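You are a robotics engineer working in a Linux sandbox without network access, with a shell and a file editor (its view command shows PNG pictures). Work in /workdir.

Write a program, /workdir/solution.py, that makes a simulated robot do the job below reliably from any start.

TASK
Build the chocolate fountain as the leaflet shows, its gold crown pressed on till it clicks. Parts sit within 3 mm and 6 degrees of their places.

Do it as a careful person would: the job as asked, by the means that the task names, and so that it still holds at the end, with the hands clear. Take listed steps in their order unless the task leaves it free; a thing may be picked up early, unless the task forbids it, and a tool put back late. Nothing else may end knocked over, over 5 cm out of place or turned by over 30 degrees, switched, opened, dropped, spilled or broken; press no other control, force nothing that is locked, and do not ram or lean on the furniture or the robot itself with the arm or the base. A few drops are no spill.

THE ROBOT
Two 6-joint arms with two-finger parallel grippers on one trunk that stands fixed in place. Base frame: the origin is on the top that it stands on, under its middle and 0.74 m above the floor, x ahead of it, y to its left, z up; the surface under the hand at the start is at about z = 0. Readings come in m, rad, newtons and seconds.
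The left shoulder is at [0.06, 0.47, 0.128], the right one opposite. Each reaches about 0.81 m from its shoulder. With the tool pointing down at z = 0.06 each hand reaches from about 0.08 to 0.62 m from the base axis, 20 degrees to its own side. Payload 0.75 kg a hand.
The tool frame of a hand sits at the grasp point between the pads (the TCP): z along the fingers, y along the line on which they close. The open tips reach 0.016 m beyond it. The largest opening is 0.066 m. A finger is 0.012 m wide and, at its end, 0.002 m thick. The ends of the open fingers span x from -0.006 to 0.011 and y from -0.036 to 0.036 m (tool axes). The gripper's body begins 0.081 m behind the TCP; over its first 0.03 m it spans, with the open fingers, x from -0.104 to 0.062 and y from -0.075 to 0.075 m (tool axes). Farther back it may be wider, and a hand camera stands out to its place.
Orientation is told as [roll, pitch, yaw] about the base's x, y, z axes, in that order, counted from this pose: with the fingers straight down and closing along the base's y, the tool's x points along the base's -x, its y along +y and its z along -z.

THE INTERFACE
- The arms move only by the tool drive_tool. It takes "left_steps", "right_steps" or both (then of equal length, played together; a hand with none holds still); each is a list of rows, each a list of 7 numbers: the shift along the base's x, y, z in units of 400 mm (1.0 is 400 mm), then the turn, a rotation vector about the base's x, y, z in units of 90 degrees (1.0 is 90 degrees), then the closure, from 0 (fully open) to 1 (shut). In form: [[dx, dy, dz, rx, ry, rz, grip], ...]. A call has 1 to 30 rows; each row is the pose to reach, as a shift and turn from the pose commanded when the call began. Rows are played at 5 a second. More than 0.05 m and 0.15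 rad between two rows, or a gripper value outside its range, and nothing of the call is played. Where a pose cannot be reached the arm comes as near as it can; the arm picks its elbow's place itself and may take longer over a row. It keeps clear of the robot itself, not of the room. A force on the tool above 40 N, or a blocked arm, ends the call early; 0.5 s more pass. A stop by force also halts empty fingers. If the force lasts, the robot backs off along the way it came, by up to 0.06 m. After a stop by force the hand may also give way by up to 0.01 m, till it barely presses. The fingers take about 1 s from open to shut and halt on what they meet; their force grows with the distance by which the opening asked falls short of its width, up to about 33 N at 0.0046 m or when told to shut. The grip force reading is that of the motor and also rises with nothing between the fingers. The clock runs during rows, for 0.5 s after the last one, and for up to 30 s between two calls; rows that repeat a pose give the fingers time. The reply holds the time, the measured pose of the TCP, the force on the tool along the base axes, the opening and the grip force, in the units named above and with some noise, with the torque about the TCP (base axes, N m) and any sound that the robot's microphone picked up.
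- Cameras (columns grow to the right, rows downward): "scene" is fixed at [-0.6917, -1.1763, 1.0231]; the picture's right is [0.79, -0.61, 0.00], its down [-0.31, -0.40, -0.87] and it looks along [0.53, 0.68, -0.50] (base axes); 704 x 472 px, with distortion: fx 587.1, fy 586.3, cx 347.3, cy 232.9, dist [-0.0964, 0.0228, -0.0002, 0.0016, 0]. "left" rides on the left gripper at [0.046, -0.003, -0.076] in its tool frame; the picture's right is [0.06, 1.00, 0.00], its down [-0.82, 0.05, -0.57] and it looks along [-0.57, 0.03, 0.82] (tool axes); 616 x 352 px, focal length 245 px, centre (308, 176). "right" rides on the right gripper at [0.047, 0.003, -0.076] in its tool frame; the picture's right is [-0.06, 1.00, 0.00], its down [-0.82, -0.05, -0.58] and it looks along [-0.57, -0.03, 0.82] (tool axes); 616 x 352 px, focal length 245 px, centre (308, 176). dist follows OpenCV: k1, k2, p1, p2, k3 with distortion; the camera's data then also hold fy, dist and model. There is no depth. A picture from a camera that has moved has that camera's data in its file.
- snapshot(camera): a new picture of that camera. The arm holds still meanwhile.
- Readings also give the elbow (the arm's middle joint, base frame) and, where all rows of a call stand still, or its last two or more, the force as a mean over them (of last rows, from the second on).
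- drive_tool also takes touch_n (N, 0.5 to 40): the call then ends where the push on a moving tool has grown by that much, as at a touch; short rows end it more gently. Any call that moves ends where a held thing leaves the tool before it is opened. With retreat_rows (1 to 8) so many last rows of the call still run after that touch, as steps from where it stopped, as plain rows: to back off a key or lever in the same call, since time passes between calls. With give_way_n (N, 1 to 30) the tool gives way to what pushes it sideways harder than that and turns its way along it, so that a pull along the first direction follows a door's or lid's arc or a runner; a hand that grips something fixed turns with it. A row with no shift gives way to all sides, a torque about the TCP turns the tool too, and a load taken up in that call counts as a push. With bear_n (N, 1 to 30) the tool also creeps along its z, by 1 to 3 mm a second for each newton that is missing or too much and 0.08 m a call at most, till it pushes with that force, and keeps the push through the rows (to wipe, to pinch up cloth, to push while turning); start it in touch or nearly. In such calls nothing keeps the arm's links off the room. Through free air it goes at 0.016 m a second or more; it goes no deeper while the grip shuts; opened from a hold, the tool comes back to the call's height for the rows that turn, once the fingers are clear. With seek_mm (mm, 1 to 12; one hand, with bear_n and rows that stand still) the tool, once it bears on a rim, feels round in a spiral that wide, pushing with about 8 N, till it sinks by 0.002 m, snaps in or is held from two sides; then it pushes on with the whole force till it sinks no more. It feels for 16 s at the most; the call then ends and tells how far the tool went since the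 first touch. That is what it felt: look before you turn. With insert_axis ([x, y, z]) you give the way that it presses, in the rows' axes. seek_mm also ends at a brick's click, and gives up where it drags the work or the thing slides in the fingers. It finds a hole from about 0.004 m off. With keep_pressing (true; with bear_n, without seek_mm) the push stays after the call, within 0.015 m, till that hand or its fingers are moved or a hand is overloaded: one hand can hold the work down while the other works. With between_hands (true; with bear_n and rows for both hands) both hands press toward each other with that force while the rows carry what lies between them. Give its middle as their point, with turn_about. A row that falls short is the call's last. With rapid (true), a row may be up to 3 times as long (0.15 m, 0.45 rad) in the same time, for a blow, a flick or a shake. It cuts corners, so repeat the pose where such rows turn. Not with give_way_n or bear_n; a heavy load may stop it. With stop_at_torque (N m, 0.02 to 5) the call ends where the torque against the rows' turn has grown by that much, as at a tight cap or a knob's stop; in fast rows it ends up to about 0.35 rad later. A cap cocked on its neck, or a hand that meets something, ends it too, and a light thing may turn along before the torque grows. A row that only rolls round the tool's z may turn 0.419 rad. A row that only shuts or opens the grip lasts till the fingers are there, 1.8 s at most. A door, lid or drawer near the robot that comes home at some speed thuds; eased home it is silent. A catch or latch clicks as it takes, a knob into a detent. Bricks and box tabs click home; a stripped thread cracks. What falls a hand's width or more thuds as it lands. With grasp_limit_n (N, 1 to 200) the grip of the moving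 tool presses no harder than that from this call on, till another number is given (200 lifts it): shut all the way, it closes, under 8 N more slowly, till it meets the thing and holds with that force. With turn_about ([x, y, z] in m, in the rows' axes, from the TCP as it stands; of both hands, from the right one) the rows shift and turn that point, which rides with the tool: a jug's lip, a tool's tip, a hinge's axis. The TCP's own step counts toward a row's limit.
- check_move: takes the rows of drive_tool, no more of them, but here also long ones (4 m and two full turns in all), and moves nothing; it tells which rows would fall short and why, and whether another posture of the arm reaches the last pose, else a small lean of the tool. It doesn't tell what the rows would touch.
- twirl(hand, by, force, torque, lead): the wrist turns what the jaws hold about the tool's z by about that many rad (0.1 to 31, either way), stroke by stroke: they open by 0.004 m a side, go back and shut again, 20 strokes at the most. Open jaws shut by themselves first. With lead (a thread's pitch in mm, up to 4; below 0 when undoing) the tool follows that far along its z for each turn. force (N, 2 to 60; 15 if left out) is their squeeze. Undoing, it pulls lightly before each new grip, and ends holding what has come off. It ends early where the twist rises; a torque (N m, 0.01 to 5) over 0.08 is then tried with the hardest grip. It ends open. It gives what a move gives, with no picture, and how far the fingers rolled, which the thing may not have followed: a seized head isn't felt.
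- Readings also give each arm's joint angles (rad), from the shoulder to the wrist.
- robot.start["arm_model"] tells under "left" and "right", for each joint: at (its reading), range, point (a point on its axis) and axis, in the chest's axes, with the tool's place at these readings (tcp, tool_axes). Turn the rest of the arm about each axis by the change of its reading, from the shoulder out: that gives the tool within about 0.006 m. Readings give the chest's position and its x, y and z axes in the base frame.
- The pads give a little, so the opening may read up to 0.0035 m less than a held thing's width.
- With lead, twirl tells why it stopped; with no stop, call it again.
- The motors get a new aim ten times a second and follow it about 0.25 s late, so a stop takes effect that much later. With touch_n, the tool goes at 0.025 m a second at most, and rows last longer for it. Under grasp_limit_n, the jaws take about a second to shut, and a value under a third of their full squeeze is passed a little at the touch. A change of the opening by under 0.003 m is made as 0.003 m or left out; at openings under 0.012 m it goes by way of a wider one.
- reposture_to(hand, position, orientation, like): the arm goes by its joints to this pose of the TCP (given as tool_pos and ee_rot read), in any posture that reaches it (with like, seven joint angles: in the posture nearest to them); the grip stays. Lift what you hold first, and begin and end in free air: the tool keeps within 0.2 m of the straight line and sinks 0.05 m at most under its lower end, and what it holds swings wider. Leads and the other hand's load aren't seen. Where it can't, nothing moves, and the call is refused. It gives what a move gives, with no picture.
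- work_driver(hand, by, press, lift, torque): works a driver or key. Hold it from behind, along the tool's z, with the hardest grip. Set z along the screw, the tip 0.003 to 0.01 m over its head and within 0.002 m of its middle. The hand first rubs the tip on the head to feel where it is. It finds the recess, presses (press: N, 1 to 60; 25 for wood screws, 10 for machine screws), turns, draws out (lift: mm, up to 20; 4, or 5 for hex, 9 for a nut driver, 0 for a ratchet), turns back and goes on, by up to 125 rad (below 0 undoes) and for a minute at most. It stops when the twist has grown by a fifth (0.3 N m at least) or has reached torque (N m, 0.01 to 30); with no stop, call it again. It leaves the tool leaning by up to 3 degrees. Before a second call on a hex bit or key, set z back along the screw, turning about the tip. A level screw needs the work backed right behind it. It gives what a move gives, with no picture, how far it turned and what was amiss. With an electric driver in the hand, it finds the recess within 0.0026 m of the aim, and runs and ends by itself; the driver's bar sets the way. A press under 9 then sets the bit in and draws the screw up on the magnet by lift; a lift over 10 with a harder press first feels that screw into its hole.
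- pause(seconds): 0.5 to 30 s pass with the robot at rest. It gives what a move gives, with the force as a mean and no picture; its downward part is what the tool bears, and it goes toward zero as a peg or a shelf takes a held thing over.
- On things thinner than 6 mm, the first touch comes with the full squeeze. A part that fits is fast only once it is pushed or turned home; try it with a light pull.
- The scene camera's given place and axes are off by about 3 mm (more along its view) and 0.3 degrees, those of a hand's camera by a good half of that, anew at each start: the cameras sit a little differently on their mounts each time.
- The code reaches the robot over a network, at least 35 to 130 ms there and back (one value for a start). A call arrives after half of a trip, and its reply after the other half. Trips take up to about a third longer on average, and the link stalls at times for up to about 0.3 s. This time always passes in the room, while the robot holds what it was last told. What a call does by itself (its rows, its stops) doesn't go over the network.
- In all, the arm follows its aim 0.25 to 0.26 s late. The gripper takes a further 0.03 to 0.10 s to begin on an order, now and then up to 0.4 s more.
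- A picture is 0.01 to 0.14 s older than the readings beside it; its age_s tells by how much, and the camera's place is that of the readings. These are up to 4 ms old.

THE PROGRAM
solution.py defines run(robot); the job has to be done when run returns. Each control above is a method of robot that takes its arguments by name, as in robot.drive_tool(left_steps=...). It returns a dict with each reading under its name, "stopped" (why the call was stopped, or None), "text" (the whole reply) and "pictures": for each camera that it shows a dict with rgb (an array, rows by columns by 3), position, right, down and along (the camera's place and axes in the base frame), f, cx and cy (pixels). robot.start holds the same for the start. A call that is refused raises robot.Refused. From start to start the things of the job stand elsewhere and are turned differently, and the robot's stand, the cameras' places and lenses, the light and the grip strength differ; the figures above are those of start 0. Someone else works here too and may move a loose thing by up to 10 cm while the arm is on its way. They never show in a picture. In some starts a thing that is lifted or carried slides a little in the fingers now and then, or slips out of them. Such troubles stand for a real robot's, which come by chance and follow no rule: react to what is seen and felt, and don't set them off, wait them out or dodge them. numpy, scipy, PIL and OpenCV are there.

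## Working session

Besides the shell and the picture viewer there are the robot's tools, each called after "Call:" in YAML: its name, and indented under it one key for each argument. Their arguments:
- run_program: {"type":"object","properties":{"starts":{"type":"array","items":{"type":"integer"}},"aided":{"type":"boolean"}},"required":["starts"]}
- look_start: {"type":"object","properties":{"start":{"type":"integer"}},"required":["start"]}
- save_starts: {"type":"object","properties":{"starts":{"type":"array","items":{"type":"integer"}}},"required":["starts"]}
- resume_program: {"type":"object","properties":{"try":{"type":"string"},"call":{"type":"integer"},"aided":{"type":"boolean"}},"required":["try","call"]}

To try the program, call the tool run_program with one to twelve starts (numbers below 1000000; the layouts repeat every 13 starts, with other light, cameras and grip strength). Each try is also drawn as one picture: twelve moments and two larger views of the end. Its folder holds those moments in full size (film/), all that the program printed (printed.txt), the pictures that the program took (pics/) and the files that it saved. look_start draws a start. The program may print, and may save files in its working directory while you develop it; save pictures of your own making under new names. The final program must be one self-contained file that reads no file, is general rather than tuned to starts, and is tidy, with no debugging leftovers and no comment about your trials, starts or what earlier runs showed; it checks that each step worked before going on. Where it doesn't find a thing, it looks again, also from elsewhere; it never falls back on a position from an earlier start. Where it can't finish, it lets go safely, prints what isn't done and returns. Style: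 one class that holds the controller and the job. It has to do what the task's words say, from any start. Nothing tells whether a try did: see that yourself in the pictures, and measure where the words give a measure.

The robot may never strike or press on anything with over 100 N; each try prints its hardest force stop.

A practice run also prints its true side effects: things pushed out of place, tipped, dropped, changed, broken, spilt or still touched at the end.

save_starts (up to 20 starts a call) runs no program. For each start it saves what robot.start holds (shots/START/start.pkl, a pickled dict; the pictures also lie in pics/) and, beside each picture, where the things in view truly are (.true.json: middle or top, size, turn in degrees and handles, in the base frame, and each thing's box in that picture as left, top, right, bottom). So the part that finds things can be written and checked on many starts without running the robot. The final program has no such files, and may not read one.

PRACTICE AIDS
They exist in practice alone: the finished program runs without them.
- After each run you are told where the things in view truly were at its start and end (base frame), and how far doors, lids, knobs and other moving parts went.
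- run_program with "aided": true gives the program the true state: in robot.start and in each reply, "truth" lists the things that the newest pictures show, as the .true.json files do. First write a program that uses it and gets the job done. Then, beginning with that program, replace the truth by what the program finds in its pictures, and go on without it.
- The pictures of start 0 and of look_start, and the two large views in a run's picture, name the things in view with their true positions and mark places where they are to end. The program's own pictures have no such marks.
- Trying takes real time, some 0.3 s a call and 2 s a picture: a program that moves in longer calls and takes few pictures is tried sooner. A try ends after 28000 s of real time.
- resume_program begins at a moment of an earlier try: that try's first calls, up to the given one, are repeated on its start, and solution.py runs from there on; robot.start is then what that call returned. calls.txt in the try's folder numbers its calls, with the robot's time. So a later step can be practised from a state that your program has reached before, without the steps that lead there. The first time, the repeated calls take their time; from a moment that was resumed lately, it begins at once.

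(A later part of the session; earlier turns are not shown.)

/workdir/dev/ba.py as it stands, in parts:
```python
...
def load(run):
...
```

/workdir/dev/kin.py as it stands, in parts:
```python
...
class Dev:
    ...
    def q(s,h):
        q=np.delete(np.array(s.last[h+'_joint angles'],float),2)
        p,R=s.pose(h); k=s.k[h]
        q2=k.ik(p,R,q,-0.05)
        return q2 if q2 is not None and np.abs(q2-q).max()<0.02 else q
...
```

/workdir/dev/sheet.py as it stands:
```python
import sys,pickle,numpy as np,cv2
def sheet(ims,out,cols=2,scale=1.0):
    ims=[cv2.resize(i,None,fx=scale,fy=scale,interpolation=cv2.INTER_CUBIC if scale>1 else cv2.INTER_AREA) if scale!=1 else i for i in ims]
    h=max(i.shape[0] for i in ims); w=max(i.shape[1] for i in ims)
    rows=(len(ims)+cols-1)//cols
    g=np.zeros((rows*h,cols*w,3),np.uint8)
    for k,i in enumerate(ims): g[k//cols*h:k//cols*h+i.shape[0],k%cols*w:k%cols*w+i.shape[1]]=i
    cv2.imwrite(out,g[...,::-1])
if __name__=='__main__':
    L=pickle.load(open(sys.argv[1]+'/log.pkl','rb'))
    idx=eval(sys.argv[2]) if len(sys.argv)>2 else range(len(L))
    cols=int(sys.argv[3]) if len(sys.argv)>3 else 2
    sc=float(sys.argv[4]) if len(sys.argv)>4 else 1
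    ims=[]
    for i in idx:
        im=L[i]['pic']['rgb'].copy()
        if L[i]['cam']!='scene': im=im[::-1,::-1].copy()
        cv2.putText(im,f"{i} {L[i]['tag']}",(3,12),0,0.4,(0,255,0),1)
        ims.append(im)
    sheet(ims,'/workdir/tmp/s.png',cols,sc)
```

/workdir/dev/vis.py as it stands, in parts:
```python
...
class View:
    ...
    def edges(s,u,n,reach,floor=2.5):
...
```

View /workdir/tmp/s.png

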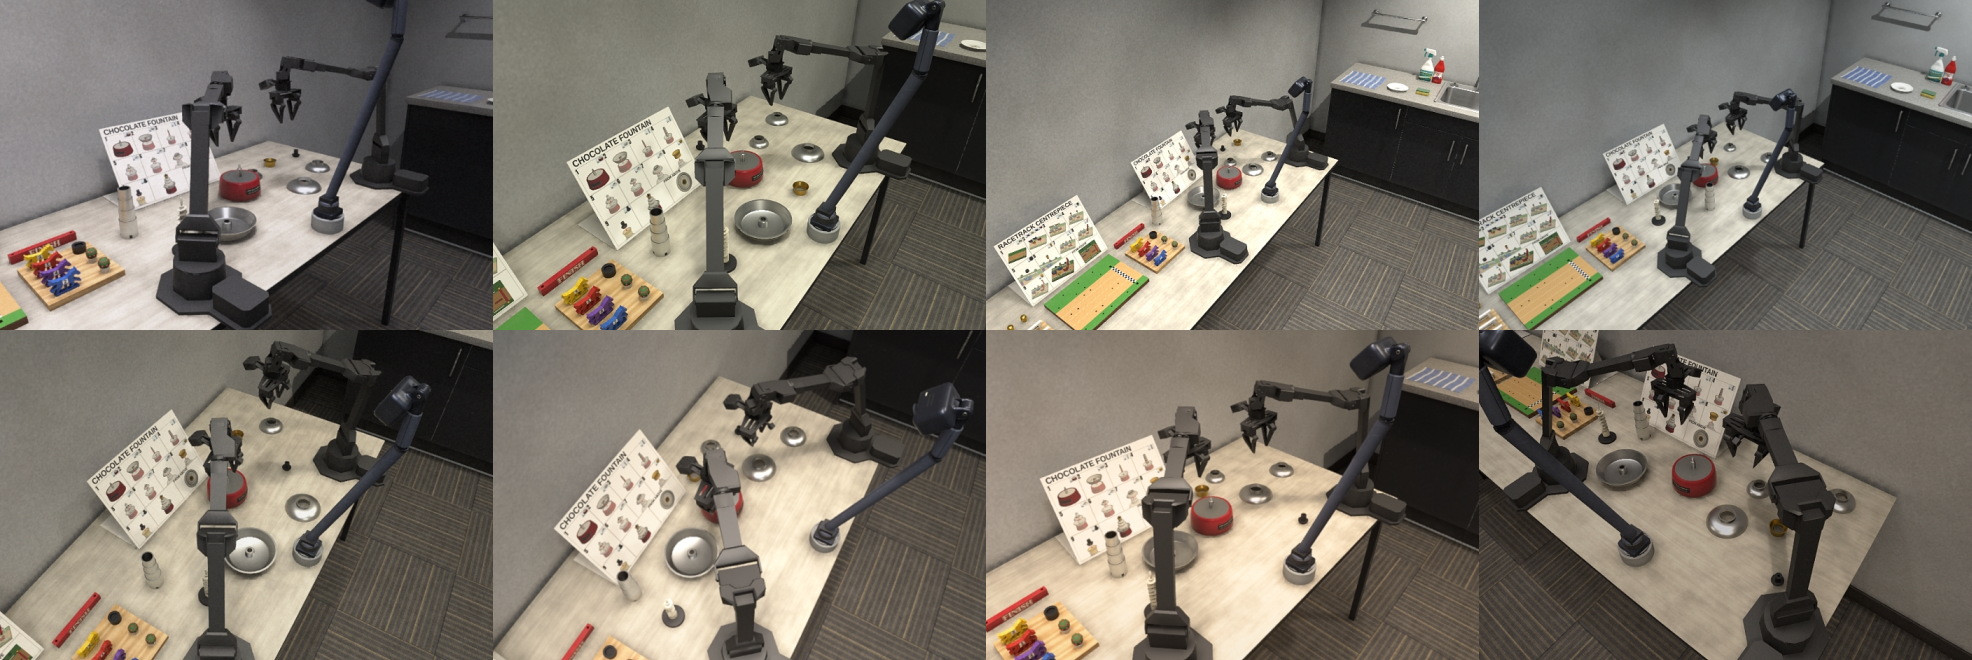

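```bash
mkdir -p /workdir/dev/src && cd /workdir/dev/src && cat > a_geom.py <<'E'
"""Builds the chocolate fountain: basin, auger, column, three tiers, crown and guide go onto the base.

One Kalman filter holds the arms' unknown errors and the poses of all things. It is fed by fitting
the things' outlines to the hand cameras' pictures. One hand carries a part while the other watches.
Lengths are in metres, except in the tables of shapes and grips, which are in millimetres.
"""
import itertools
from types import SimpleNamespace as Record

import cv2
import numpy as np
from scipy.spatial import ConvexHull
from scipy.spatial.transform import Rotation

MM = 1e-3
DEG = np.pi / 180
UP = np.array([0.0, 0.0, 1.0])
FINGERS_DOWN = np.diag([-1.0, 1.0, -1.0])


# ---------------------------------------------------------------- poses (4 x 4, also in batches)

def about(axis, angle):
    """Rotation about the y (1) or z (2) axis."""
    angle = np.asarray(angle, float)
    i, j = (axis + 1) % 3, (axis + 2) % 3
    R = np.zeros(angle.shape + (3, 3))
    R[..., axis, axis] = 1
    R[..., i, i] = R[..., j, j] = np.cos(angle)
    R[..., j, i] = np.sin(angle)
    R[..., i, j] = -R[..., j, i]
    return R


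def rotation(vector):
    return cv2.Rodrigues(np.array(vector, float))[0]


def rotation_vector(R):
    return Rotation.from_matrix(R).as_rotvec()


def attitude(yaw, tilt):
    """Tool axes with level jaws and the fingers leaning from the vertical by tilt, toward yaw."""
    return about(2, yaw) @ about(1, -np.asarray(tilt)) @ FINGERS_DOWN


def pose(place, R=np.eye(3)):
    place = np.asarray(place, float)
    T = np.zeros(np.broadcast_shapes(place.shape[:-1], R.shape[:-2]) + (4, 4))
    T[..., :3, :3], T[..., :3, 3], T[..., 3, 3] = R, place, 1
    return T


def inverse(T):
    return pose(-T[:3, 3] @ T[:3, :3], T[:3, :3].T)


def carry(T, points):
    return points @ np.swapaxes(T[..., :3, :3], -1, -2) + T[..., None, :3, 3]


def shifted(T, step):
    return pose(T[..., :3, 3] + step, T[..., :3, :3])


def motion(twist, centre):
    """The pose change that shifts by twist[:3] and turns by twist[3:] about centre."""
    R = rotation(twist[3:])
    return pose(centre + twist[:3] - R @ centre, R)


def twist_between(start, end, centre):
    change = end @ inverse(start)
    return np.r_[carry(change, centre[None])[0] - centre, rotation_vector(change[:3, :3])]


def twist_basis(centre, axes=np.eye(3)):
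    """Columns: the twists about the origin of unit shifts along, and turns about, axes at centre."""
    return np.block([[axes, np.cross(centre, axes.T).T], [np.zeros((3, 3)), axes]])


def tilt_of(T):
    return np.arccos(np.clip(T[2, 2], -1, 1))


def wrap(angle, period=2 * np.pi):
    return (angle + period / 2) % period - period / 2


def unit(vectors):
    return vectors / (np.linalg.norm(vectors, axis=-1, keepdims=True) + 1e-12)


# ---------------------------------------------------------------- the arms

HANDS = ("left", "right")
OTHER = {"left": "right", "right": "left"}
SIDE = {"left": 1, "right": -1}
SHOULDER = {hand: np.array([0.06, 0.47 * SIDE[hand], 0.128]) for hand in HANDS}
UPPER_ARM, FOREARM, WRIST_TO_TOOL = np.array([0.0595, 0.0, 0.3]), 0.3, 0.1998
JOINT_LOW = np.array([-3.054, -1.815, 0.035, -3.054, -1.833, -3.054])
JOINT_HIGH = np.array([3.054, 1.222, 3.107, 3.054, 2.199, 3.054])
LINK_WEIGHTS = (7.8, 7.8, 8.8)
OPENING = 0.066


def chain(hand, q):
    """The tool's pose, and each joint's origin and axis, at the joint angles q."""
    sense = -SIDE[hand]
    turret = about(2, sense * q[..., 0])
    upper = turret @ about(1, q[..., 1])
    fore = upper @ about(1, q[..., 2])
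    fork = fore @ about(2, sense * q[..., 3])
    tool = fork @ about(1, q[..., 4]) @ about(2, sense * q[..., 5])
    elbow = SHOULDER[hand] + upper @ UPPER_ARM
    wrist = elbow + FOREARM * fore[..., 2]
    shoulder = np.broadcast_to(SHOULDER[hand], elbow.shape)
    origins = np.stack([shoulder, shoulder, elbow, wrist, wrist, wrist], -2)
    axes = np.stack([sense * turret[..., 2], turret[..., 1], turret[..., 1],
                     sense * fore[..., 2], fork[..., 1], sense * tool[..., 2]], -2)
    return pose(wrist + WRIST_TO_TOOL * tool[..., 2], tool), origins, axes


def joint_angles(hand, T, bend):
    """Joint angles for tool poses, with the wrist bent to the side bend (1 or -1); NaN out of reach."""
    sense, R = -SIDE[hand], T[..., :3, :3]
    wrist = T[..., :3, 3] - WRIST_TO_TOOL * R[..., 2] - SHOULDER[hand]
    upper, crank = np.linalg.norm(UPPER_ARM), np.arctan2(UPPER_ARM[0], UPPER_ARM[2])
    cosine = ((wrist ** 2).sum(-1) - upper ** 2 - FOREARM ** 2) / (2 * upper * FOREARM)
    fold = np.arccos(np.where(np.abs(cosine) < 1, cosine, np.nan))
    heading = np.arctan2(wrist[..., 1], wrist[..., 0])
    lean = (np.arctan2(np.hypot(wrist[..., 0], wrist[..., 1]), wrist[..., 2])
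            - np.arctan2(FOREARM * np.sin(fold), upper + FOREARM * cosine) - crank)
    M = np.swapaxes(about(2, heading) @ about(1, lean + fold + crank), -1, -2) @ R
    return np.stack([sense * heading, lean, fold + crank,
                     sense * np.arctan2(bend * M[..., 1, 2], bend * M[..., 0, 2]),
                     bend * np.arccos(np.clip(M[..., 2, 2], -1, 1)),
                     sense * np.arctan2(bend * M[..., 2, 1], -bend * M[..., 2, 0])], -1)


def gravity_torques(hand, q):
    """Torque on joints 1 to 4 from the arm's own weight, and from one newton in the jaws."""
    tool, origins, axes = chain(hand, q)

    def lever(point):
        return (np.cross(point - origins, -UP) * axes).sum(1)[1:5]

    centres = (origins[1:3].mean(0), origins[2:4].mean(0), tool[:3, 3] - 0.11 * tool[:3, 2])
    borne = ([1, 0, 0, 0], [1, 1, 0, 0], [1, 1, 1, 1])
    own = sum(weight * lever(centre) * by for weight, centre, by in zip(LINK_WEIGHTS, centres, borne))
    return own, lever(tool[:3, 3])


def half_spaces(corners):
    return np.unique(ConvexHull(corners).equations.round(6), axis=0)


def hand_hulls(gap):
    """Convex pieces of a hand, as corners in the tool's frame."""
    tip = [(x, y, 14) for x in (-3, 10) for y in (0, 2)] + [
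        (-11, 0, -50), (-26, 27, -50), (23, 0, -50), (23, 27, -50)]
    knee = [(x, y, z) for x, z in ((-11, -50), (30, -51), (15, -66), (17, -81), (-17, -81)) for y in (0, 26)]
    fingers = [(np.array(piece) * MM + [0, gap / 2, 0]) * [1, side, 1]
               for piece in (tip, knee) for side in (1, -1)]
    boxes = (((-30, 30), (-75, 75), (-115, -81)), ((-104, 64), (-28, 28), (-140, -81)),
             ((-40, 40), (-40, 40), (-230, -115)))
    return fingers + [np.array(list(itertools.product(*box))) * MM for box in boxes]


def finger_balls(gap):
    """Rows of x, y, z and radius in the tool's frame."""
    balls = []
    for t in np.linspace(0, 1, 7):
        radius = 2 + 12 * t
        for x, side in itertools.product((-2 - 10 * t, 9 + 7 * t), (1, -1)):
            balls.append((x, side * (gap / 2 / MM + radius), 13 - 75 * t, radius))
    return np.array(balls) * MM


PALM_BALLS = MM * np.array(
    [(x, y, -96, 15) for x in (-15, 0, 15) for y in np.linspace(-60, 60, 7)]
    + [(x, y, -98, 17) for x in np.linspace(-87, 45, 8) for y in (-14, 14)]
    + [(46, 0, -78, 16), (-78, 0, -125, 28), (-40, 0, -125, 30), (35, 0, -120, 27)]
    + [(0, 0, z, 42) for z in (-130, -165, -200)])


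def arm_balls(hand, q, gap):
    """The fingers, the palm, the forearm and the upper arm, each as balls in the arm's frame."""
    tool, origins, _ = chain(hand, q)
    share = np.linspace(0, 1, 7)[:, None]

    def with_radius(centres, radius):
        return np.concatenate([centres, np.broadcast_to(radius, centres.shape[:-1])[..., None]], -1)

    def link(a, b):
        return with_radius(origins[..., a:a + 1, :] * (1 - share) + origins[..., b:b + 1, :] * share, 0.04)

    fingers, palm = (with_radius(carry(tool, b[:, :3]), b[:, 3]) for b in (finger_balls(gap), PALM_BALLS))
    return fingers, palm, link(2, 3), link(1, 2)


def ball_gap(a, b):
    """The least distance between each set of balls in a and the balls b."""
    apart = (a[..., :3] ** 2).sum(-1)[..., None] + (b[:, :3] ** 2).sum(1) - 2 * a[..., :3] @ b[:, :3].T
    return (np.sqrt(np.maximum(apart, 0)) - a[..., 3:] - b[:, 3]).min((-1, -2))


E
cat > b_shapes.py <<'E'
# ---------------------------------------------------------------- the things

SHARP, ROUND, UNSEEN = 1, 0, -1
FIELD_REACH = 120


def turned(profile, tint=None, probes=(), helix=None, solid=None):
    """A turned thing. profile: radius, height and kind of edge, counter-clockwise round its section.

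    probes are rings that show the colour tint; solid is the section that hides and blocks, if other.
    """
    rows = np.array(profile + profile[:1], float)
    section = rows[:, :2] if solid is None else np.array(solid + solid[:1], float)
    r, z = rows[:, 0] * MM, rows[:, 1] * MM
    normals = unit(np.c_[np.diff(z), -np.diff(r)])
    radius, height = section.max(0)
    field = np.ones((int(height) + 2 * FIELD_REACH, int(radius) + FIELD_REACH), np.uint8)
    cv2.fillPoly(field, [np.round(section + [0, FIELD_REACH]).astype(np.int32)], 0)
    return Record(r=r, z=z, kind=rows[:, 2], normals=normals, section=section * MM, radius=radius * MM,
                  height=height * MM, tint=tint, probes=np.array(probes) * MM, helix=helix,
                  field=cv2.distanceTransform(field, cv2.DIST_L2, cv2.DIST_MASK_PRECISE) * MM)


def tier(radius, height, bore):
    collar, shoulder = bore + 3, height - 11
    dome = [(radius + (collar - radius) * t,
             1 + (shoulder - 1) * t * (1 + (1 - t) * (1.33 + 0.7 * (1 - 2 * t))), ROUND)
            for t in (0, 0.08, 0.18, 0.3, 0.45, 0.6, 0.8)]
    return turned([(radius - 2, 0, UNSEEN), (radius, 0, SHARP)] + dome + [
        (collar, shoulder, SHARP), (collar, height, SHARP), (bore, height, SHARP), (bore, height - 14, SHARP),
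        (collar, height - 14.1, UNSEEN), (0.75 * radius, 0.55 * shoulder, UNSEEN)])


SHAPES = {
    "base": turned([(0, 4.4, UNSEEN), (78.4, 4.4, SHARP), (77.4, 26.4, ROUND), (72.9, 62.5, ROUND),
                    (69.5, 68.9, ROUND), (62.6, 69.4, SHARP), (8, 69.4, SHARP), (8, 100, ROUND),
                    (6.5, 101.5, UNSEEN), (4.5, 101.5, UNSEEN), (4.5, 114, UNSEEN), (0, 114, UNSEEN)],
                   "red", [(68, 69)]),
    "basin": turned([(8.1, 0, UNSEEN), (69, 0, SHARP), (88.4, 32.3, ROUND), (91, 32.7, SHARP), (91, 35, SHARP),
                     (85.4, 35, SHARP), (68.7, 6.5, SHARP), (64.7, 3.8, UNSEEN), (15.4, 3.8, SHARP),
                     (15.4, 28.2, ROUND), (13.6, 30, SHARP), (8.1, 30, SHARP)]),
    "holder": turned([(0, 0, UNSEEN), (36, 0, SHARP), (36, 6, SHARP), (8, 6.1, UNSEEN), (8, 20, UNSEEN),
                      (0, 20, UNSEEN)], "dark", [(27, 6)]),
    "auger": turned([(0, 0, UNSEEN), (13.5, 0, SHARP), (13.5, 17, UNSEEN), (7, 17.1, UNSEEN), (7, 116, UNSEEN),
                     (7, 121.5, SHARP), (3, 121.5, ROUND), (3, 141.4, ROUND), (2, 145, ROUND), (0, 145, UNSEEN)],
                    solid=[(0, 0), (13.5, 0), (13.5, 116), (7, 116), (7, 121.5), (3, 121.5), (3, 145), (0, 145)]),
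    "column": turned([(16, 0, UNSEEN), (26.5, 0, SHARP), (26.5, 58, SHARP), (24, 58, SHARP), (24, 93, SHARP),
                      (21.5, 93, SHARP), (21.5, 125, SHARP), (19, 125, SHARP), (19, 155, SHARP),
                      (16, 155, SHARP)]),
    "large tier": tier(68, 34, 24.5),
    "medium tier": tier(55, 31, 22),
    "small tier": tier(43, 28, 19.5),
    "crown": turned([(20, 0, UNSEEN), (23, 0, SHARP), (23, 17, ROUND), (29, 26, SHARP), (26, 26, SHARP),
                     (20, 17, ROUND), (20, 15, SHARP), (16, 15, SHARP), (16, 12, SHARP), (20, 12, UNSEEN)],
                    "gold", [(24, 22)]),
    "guide": turned([(3.5, 0, UNSEEN), (14.1, 0, SHARP), (14.1, 7.7, UNSEEN), (18.5, 7.7, SHARP),
                     (18.5, 10.7, SHARP), (10, 10.7, ROUND), (10, 34, SHARP), (3.5, 34, SHARP)],
                    "dark", [(14, 10.7), (6, 34)]),
}
LEAFLET_FACE = np.array([(-96, -210, 0), (-96, 210, 0), (39, 210, 265), (39, -210, 265)]) * MM
LEAFLET_HULL = half_spaces(np.vstack([LEAFLET_FACE, LEAFLET_FACE[:2] * [-1, 1, 1]]))
MAST_FOOT = turned([(0, 0, UNSEEN), (55, 0, UNSEEN), (55, 600, UNSEEN), (0, 600, UNSEEN)])
ARM_FOOT = turned([(0, 0, UNSEEN), (105, 0, UNSEEN), (105, 25, UNSEEN), (70, 25, UNSEEN), (70, 150, UNSEEN),
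                   (0, 150, UNSEEN)])
FIXTURES = [(MAST_FOOT, pose([0, 0, 0]))] + [(ARM_FOOT, pose(SHOULDER[hand] * [1, 1, 0])) for hand in HANDS]


def distance_to(shape, T, points):
    """Distance of points from a turned thing at T, cut off at about FIELD_REACH."""
    local = (points - T[:3, 3]) @ T[:3, :3] / MM
    rows, columns = shape.field.shape
    row = np.clip(local[..., 2] + FIELD_REACH + 0.5, 0, rows - 1).astype(int)
    column = np.minimum(np.hypot(local[..., 0], local[..., 1]) + 0.5, columns - 1).astype(int)
    return shape.field[row, column]


def ring(radius, height, angles):
    return np.c_[radius * np.cos(angles), radius * np.sin(angles), np.broadcast_to(height, angles.shape)]


def surface_balls(shape):
    """Small balls that cover a turned thing."""
    corners, angles = shape.section, np.arange(12) * np.pi / 6
    stops = [a + (b - a) * t for a, b in zip(corners, corners[1:])
             for t in np.arange(0, 1, 0.03 / np.linalg.norm(b - a))]
    points = np.vstack([ring(r, z, angles) for r, z in stops])
    return np.c_[points, np.full(len(points), 0.04 * shape.radius)]


def hidden_by_turned(section, points, eye, skin=0.25 * MM, start=1.2 * MM):
    """Which points a turned solid hides from the eye; both are given in its frame."""
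    ray = eye - points
    length = np.linalg.norm(ray, axis=1, keepdims=True)
    (x, y, z), (dx, dy, dz) = points.T[..., None], (ray / length).T[..., None]
    step = np.diff(section, axis=0)
    inward = skin * unit(np.c_[-step[:, 1], step[:, 0]])
    (r0, z0), (r1, z1) = (section[:-1] + inward).T, (section[1:] + inward).T
    flat = np.abs(z1 - z0) < 1e-6
    with np.errstate(all="ignore"):
        t = (z0 - z) / dz
        r = np.hypot(x + t * dx, y + t * dy)
        hit = flat & (t > start) & (t < length) & (np.abs(r - (r0 + r1) / 2) < np.abs(r1 - r0) / 2 - skin)
        slope = (r1 - r0) / (z1 - z0)
        here = r0 + slope * (z - z0)
        a, b = dx * dx + dy * dy - (slope * dz) ** 2, x * dx + y * dy - here * slope * dz
        root = np.sqrt(b * b - a * (x * x + y * y - here * here))
        for t in ((root - b) / a, (-root - b) / a):
            hit |= ~flat & (t > start) & (t < length) & ((z + t * dz - z0) * (z + t * dz - z1) < 0)
    return hit.any(1)


def hidden_by_hull(planes, points):
    """Which points a convex solid hides from an eye at the origin."""
    along = points @ planes[:, :3].T
    with np.errstate(all="ignore"):
        t = -planes[:, 3] / along
    return np.where(along < 0, t, 0).max(1).clip(0) < np.where(along > 0, t, 1).min(1).clip(None, 1)


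def outline(shape, eye, spacing):
    """Points and tangents of the edges that a turned thing shows to the eye, all in its frame."""
    r, z, (nr, nz) = shape.r, shape.z, shape.normals.T
    away, bearing = np.hypot(eye[0], eye[1]), np.arctan2(eye[1], eye[0])
    points, tangents = [], []
    for i in range(len(nr)):
        if r[i] > 0 and shape.kind[i] != UNSEEN:
            angles = np.linspace(0, 2 * np.pi, max(12, int(2 * np.pi * r[i] / spacing)), endpoint=False)
            before, after = (nr[j] * (away * np.cos(angles - bearing) - r[i]) + nz[j] * (eye[2] - z[i]) > 0
                             for j in (i - 1, i))
            angles = angles[before | after if shape.kind[i] == SHARP else before ^ after]
            points.append(ring(r[i], z[i], angles))
            tangents.append(ring(1, 0, angles + np.pi / 2))
        if nr[i] > 0.05 and max(shape.kind[i:i + 2]) != UNSEEN:
            cosine = (nr[i] * r[i] - nz[i] * (eye[2] - z[i])) / (nr[i] * away + 1e-12)
            if abs(cosine) < 1:
                count = max(1, int(np.hypot(r[i + 1] - r[i], z[i + 1] - z[i]) / spacing))
                t = np.tile((np.arange(count) + 0.5) / count, 2)
                angles = bearing + np.repeat([1, -1], count) * np.arccos(cosine)
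                points.append(ring(r[i] + (r[i + 1] - r[i]) * t, z[i] + (z[i + 1] - z[i]) * t, angles))
                tangents.append(ring(-nz[i], nr[i], angles))
    if shape.helix:
        radius, pitch, turns, tops = shape.helix
        angles = -np.arange(0, 2 * np.pi * turns, spacing / radius)
        angles = angles[away * np.cos(angles - bearing) > radius]
        for top in tops:
            points.append(ring(radius, top + pitch * angles / (2 * np.pi), angles))
            tangents.append(unit(ring(radius, pitch / (2 * np.pi), angles + np.pi / 2)))
    points, tangents = np.vstack(points), np.vstack(tangents)
    seen = ~hidden_by_turned(np.c_[r, z], points, eye)
    return points[seen], tangents[seen]


E
cat > c_vision.py <<'E'
# ---------------------------------------------------------------- pictures (all in the camera's frame)

EDGE_NOISE = 0.6


def develop(picture):
    """A picture with its lens and a map of its edges' directions, as doubled angles."""
    image = cv2.GaussianBlur(picture["rgb"].astype(np.float32), (0, 0), 0.6)
    gx, gy = (cv2.Sobel(image, cv2.CV_32F, *order) / 8 for order in ((1, 0), (0, 1)))
    xx, yy, xy = (gx * gx).mean(2), (gy * gy).mean(2), (gx * gy).mean(2)
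    directions = np.dstack([xx - yy, 2 * xy]) / (xx + yy + 25)[..., None]
    return Record(image=image, directions=directions, f=picture["f"], size=np.array(image.shape[1::-1]),
                  centre=np.array([picture["cx"], picture["cy"]]) - 0.5)


def project(view, points):
    return points[..., :2] / np.maximum(points[..., 2:], 1e-3) * view.f + view.centre


def in_picture(view, points, border=4):
    pixels = project(view, points)
    return (points[..., 2] > 0.015) & ((pixels > border) & (pixels < view.size - 1 - border)).all(-1)


def edge_normals(points, tangents):
    along = unit(tangents[..., :2] * points[..., 2:] - points[..., :2] * tangents[..., 2:])
    return np.stack([-along[..., 1], along[..., 0]], -1)


def nearest_edges(view, pixels, normals, reach):
    """For each pixel, the offset along its normal to the likeliest edge, and that edge's weight."""
    t = np.arange(-reach - 1, reach + 1.01, 0.5)
    line = pixels[:, None] + normals[:, None] * t[:, None]
    sideways = np.c_[-normals[:, 1], normals[:, 0]][:, None]
    colours = sum(cv2.remap(view.image, (line + k * sideways).astype(np.float32), None, cv2.INTER_CUBIC,
                            borderMode=cv2.BORDER_REPLICATE) for k in (-1, 0, 1)) / 3
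    slope = np.sqrt(((colours[:, 2:] - colours[:, :-2]) ** 2).mean(2))
    a, b, c, t = slope[:, :-2], slope[:, 1:-1], slope[:, 2:], t[2:-2]
    peak = (b >= a) & (b > c) & (b > 2.5)
    best = np.arange(len(pixels)), (peak * b / (b + 8) * np.exp(-0.5 * (t / (0.8 * reach)) ** 2)).argmax(1)
    a, b, c = a[best], b[best], c[best]
    return t[best[1]] + 0.25 * (a - c) / np.minimum(a - 2 * b + c, -1e-6) * peak[best], \
        peak[best] * b * b / (b * b + 36)


def pixel_slopes(view, points, normals, centre):
    """How far each point moves along its normal, in pixels, for a twist about centre."""
    depth = points[:, 2:]
    slope = np.c_[normals, -(normals * points[:, :2]).sum(1, keepdims=True) / depth] * view.f / depth
    return np.c_[slope, np.cross(points - centre, slope)]


def refine(view, points, tangents, centre, prior, twist, reaches):
    """Moves edge points onto the picture's edges. prior is the twist's information matrix."""
    for reach in reaches:
        T = motion(twist, centre)
        moved = carry(T, points)
        normals = edge_normals(moved, tangents @ T[:3, :3].T)
        offsets, strength = nearest_edges(view, project(view, moved), normals, reach)
        slopes, step = pixel_slopes(view, moved, normals, centre + twist[:3]), np.zeros(6)
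        for _ in range(4):
            misses = offsets - slopes @ step
            weights = strength / (1 + (misses / (0.3 * reach)) ** 2) / EDGE_NOISE ** 2
            information = slopes.T @ (slopes * weights[:, None])
            step = np.linalg.solve(information + prior, slopes.T @ (weights * offsets) - prior @ twist)
        twist = twist + step
    score = (strength * (np.abs(offsets - slopes @ step) < 0.7)).mean()
    return Record(twist=twist, information=information, score=score, surprise=twist @ prior @ twist)


def likely_twists(view, points, tangents, centre, spread, keep=4):
    """Twists within the covariance spread at which the points lie on many edges of their direction."""
    middle = points.mean(0)
    sway = pixel_slopes(view, np.array([middle, middle]), np.eye(2), centre)
    sway_spread = sway @ spread @ sway.T + 0.25 * np.eye(2)
    gain = spread @ sway.T @ np.linalg.inv(sway_spread)
    rest = spread - gain @ sway @ spread
    slopes = pixel_slopes(view, points, edge_normals(points, tangents), centre)
    blur = np.sqrt(((slopes @ rest) * slopes).sum(1).mean())
    reach = int(min(90, 3 + 3.5 * np.sqrt(np.diag(sway_spread).max())))
    border = reach + 60
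    field = cv2.copyMakeBorder(cv2.GaussianBlur(view.directions, (0, 0), 1.2), *[border] * 4, cv2.BORDER_CONSTANT)
    shifts = np.dstack(np.meshgrid(*[np.arange(-reach, reach + 1)] * 2))
    penalty = 0.002 * ((shifts @ np.linalg.inv(sway_spread)) * shifts).sum(2)
    draws = np.random.default_rng(0).multivariate_normal(np.zeros(6), rest, int(min(70, 4 * blur ** 2)),
                                                         check_valid="ignore")
    found = []
    for twist in np.vstack([np.zeros(6), 1.2 * draws]):
        T = motion(twist, centre)
        moved = carry(T, points)
        nx, ny = edge_normals(moved, tangents @ T[:3, :3].T).T
        pixels = np.clip(np.round(project(view, moved)), -59, view.size + 58).astype(int)
        low, high = pixels.min(0), pixels.max(0)
        template = np.zeros((*(high - low + 1)[::-1], 2), np.float32)
        np.add.at(template, tuple((pixels - low).T[::-1]), np.c_[nx * nx - ny * ny, 2 * nx * ny])
        (left, top), (right, bottom) = low + border - reach, high + border + reach + 1
        fit = cv2.matchTemplate(field[top:bottom, left:right], template, cv2.TM_CCORR) / len(points) - penalty
        for _ in range(2):
            best = np.unravel_index(fit.argmax(), fit.shape)
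            wanted = project(view, moved.mean(0)) + shifts[best]
            guess = twist + gain @ shifts[best]
            guess += gain @ (wanted - project(view, carry(motion(guess, centre), middle[None])[0]))
            found.append((fit[best], guess))
            fit[np.abs(shifts - shifts[best]).max(2) < 4] = -1
    return [twist for _, twist in sorted(found, key=lambda entry: -entry[0])[:keep]]


def tint_map(view, tint):
    red, green, blue = np.moveaxis(view.image, 2, 0)
    if tint == "red":
        return (red > 1.8 * green) & (red > 1.6 * blue) & (red > 45)
    if tint == "gold":
        return (red > 1.9 * blue) & (green > 1.5 * blue) & (green > 0.55 * red) & (red > 45)
    return view.image.max(2) < 0.45 * np.percentile(green, 85)


E
cd /workdir; cat > tmp/aug.py <<'E'
import sys; sys.path.insert(0,'dev')
from ba import *
L,M,T=load('007_start10'); print(T['auger'],T['auger holder'])
ims=[]
for i in (8,9,10,11):
    im=L[i]['pic']['rgb'][::-1,::-1]; ims.append(cv2.resize(im[40:352,230:390],None,fx=3,fy=3,interpolation=cv2.INTER_CUBIC))
sheet(ims,'tmp/s.png',4)
E
python3 tmp/aug.py
```

```text
{'name': 'auger', 'centre': [0.258, 0.406, 0.093], 'size': [0.027, 0.027, 0.145], 'yaw': -91.0, 'tilt': 0, 'foot_top_z': [0.02, 0.165]} {'name': 'auger holder', 'centre': [0.258, 0.406, 0.017], 'size': [0.072, 0.072, 0.033], 'yaw': -91.0, 'tilt': 0, 'foot_top_z': [0.0, 0.033]}
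```

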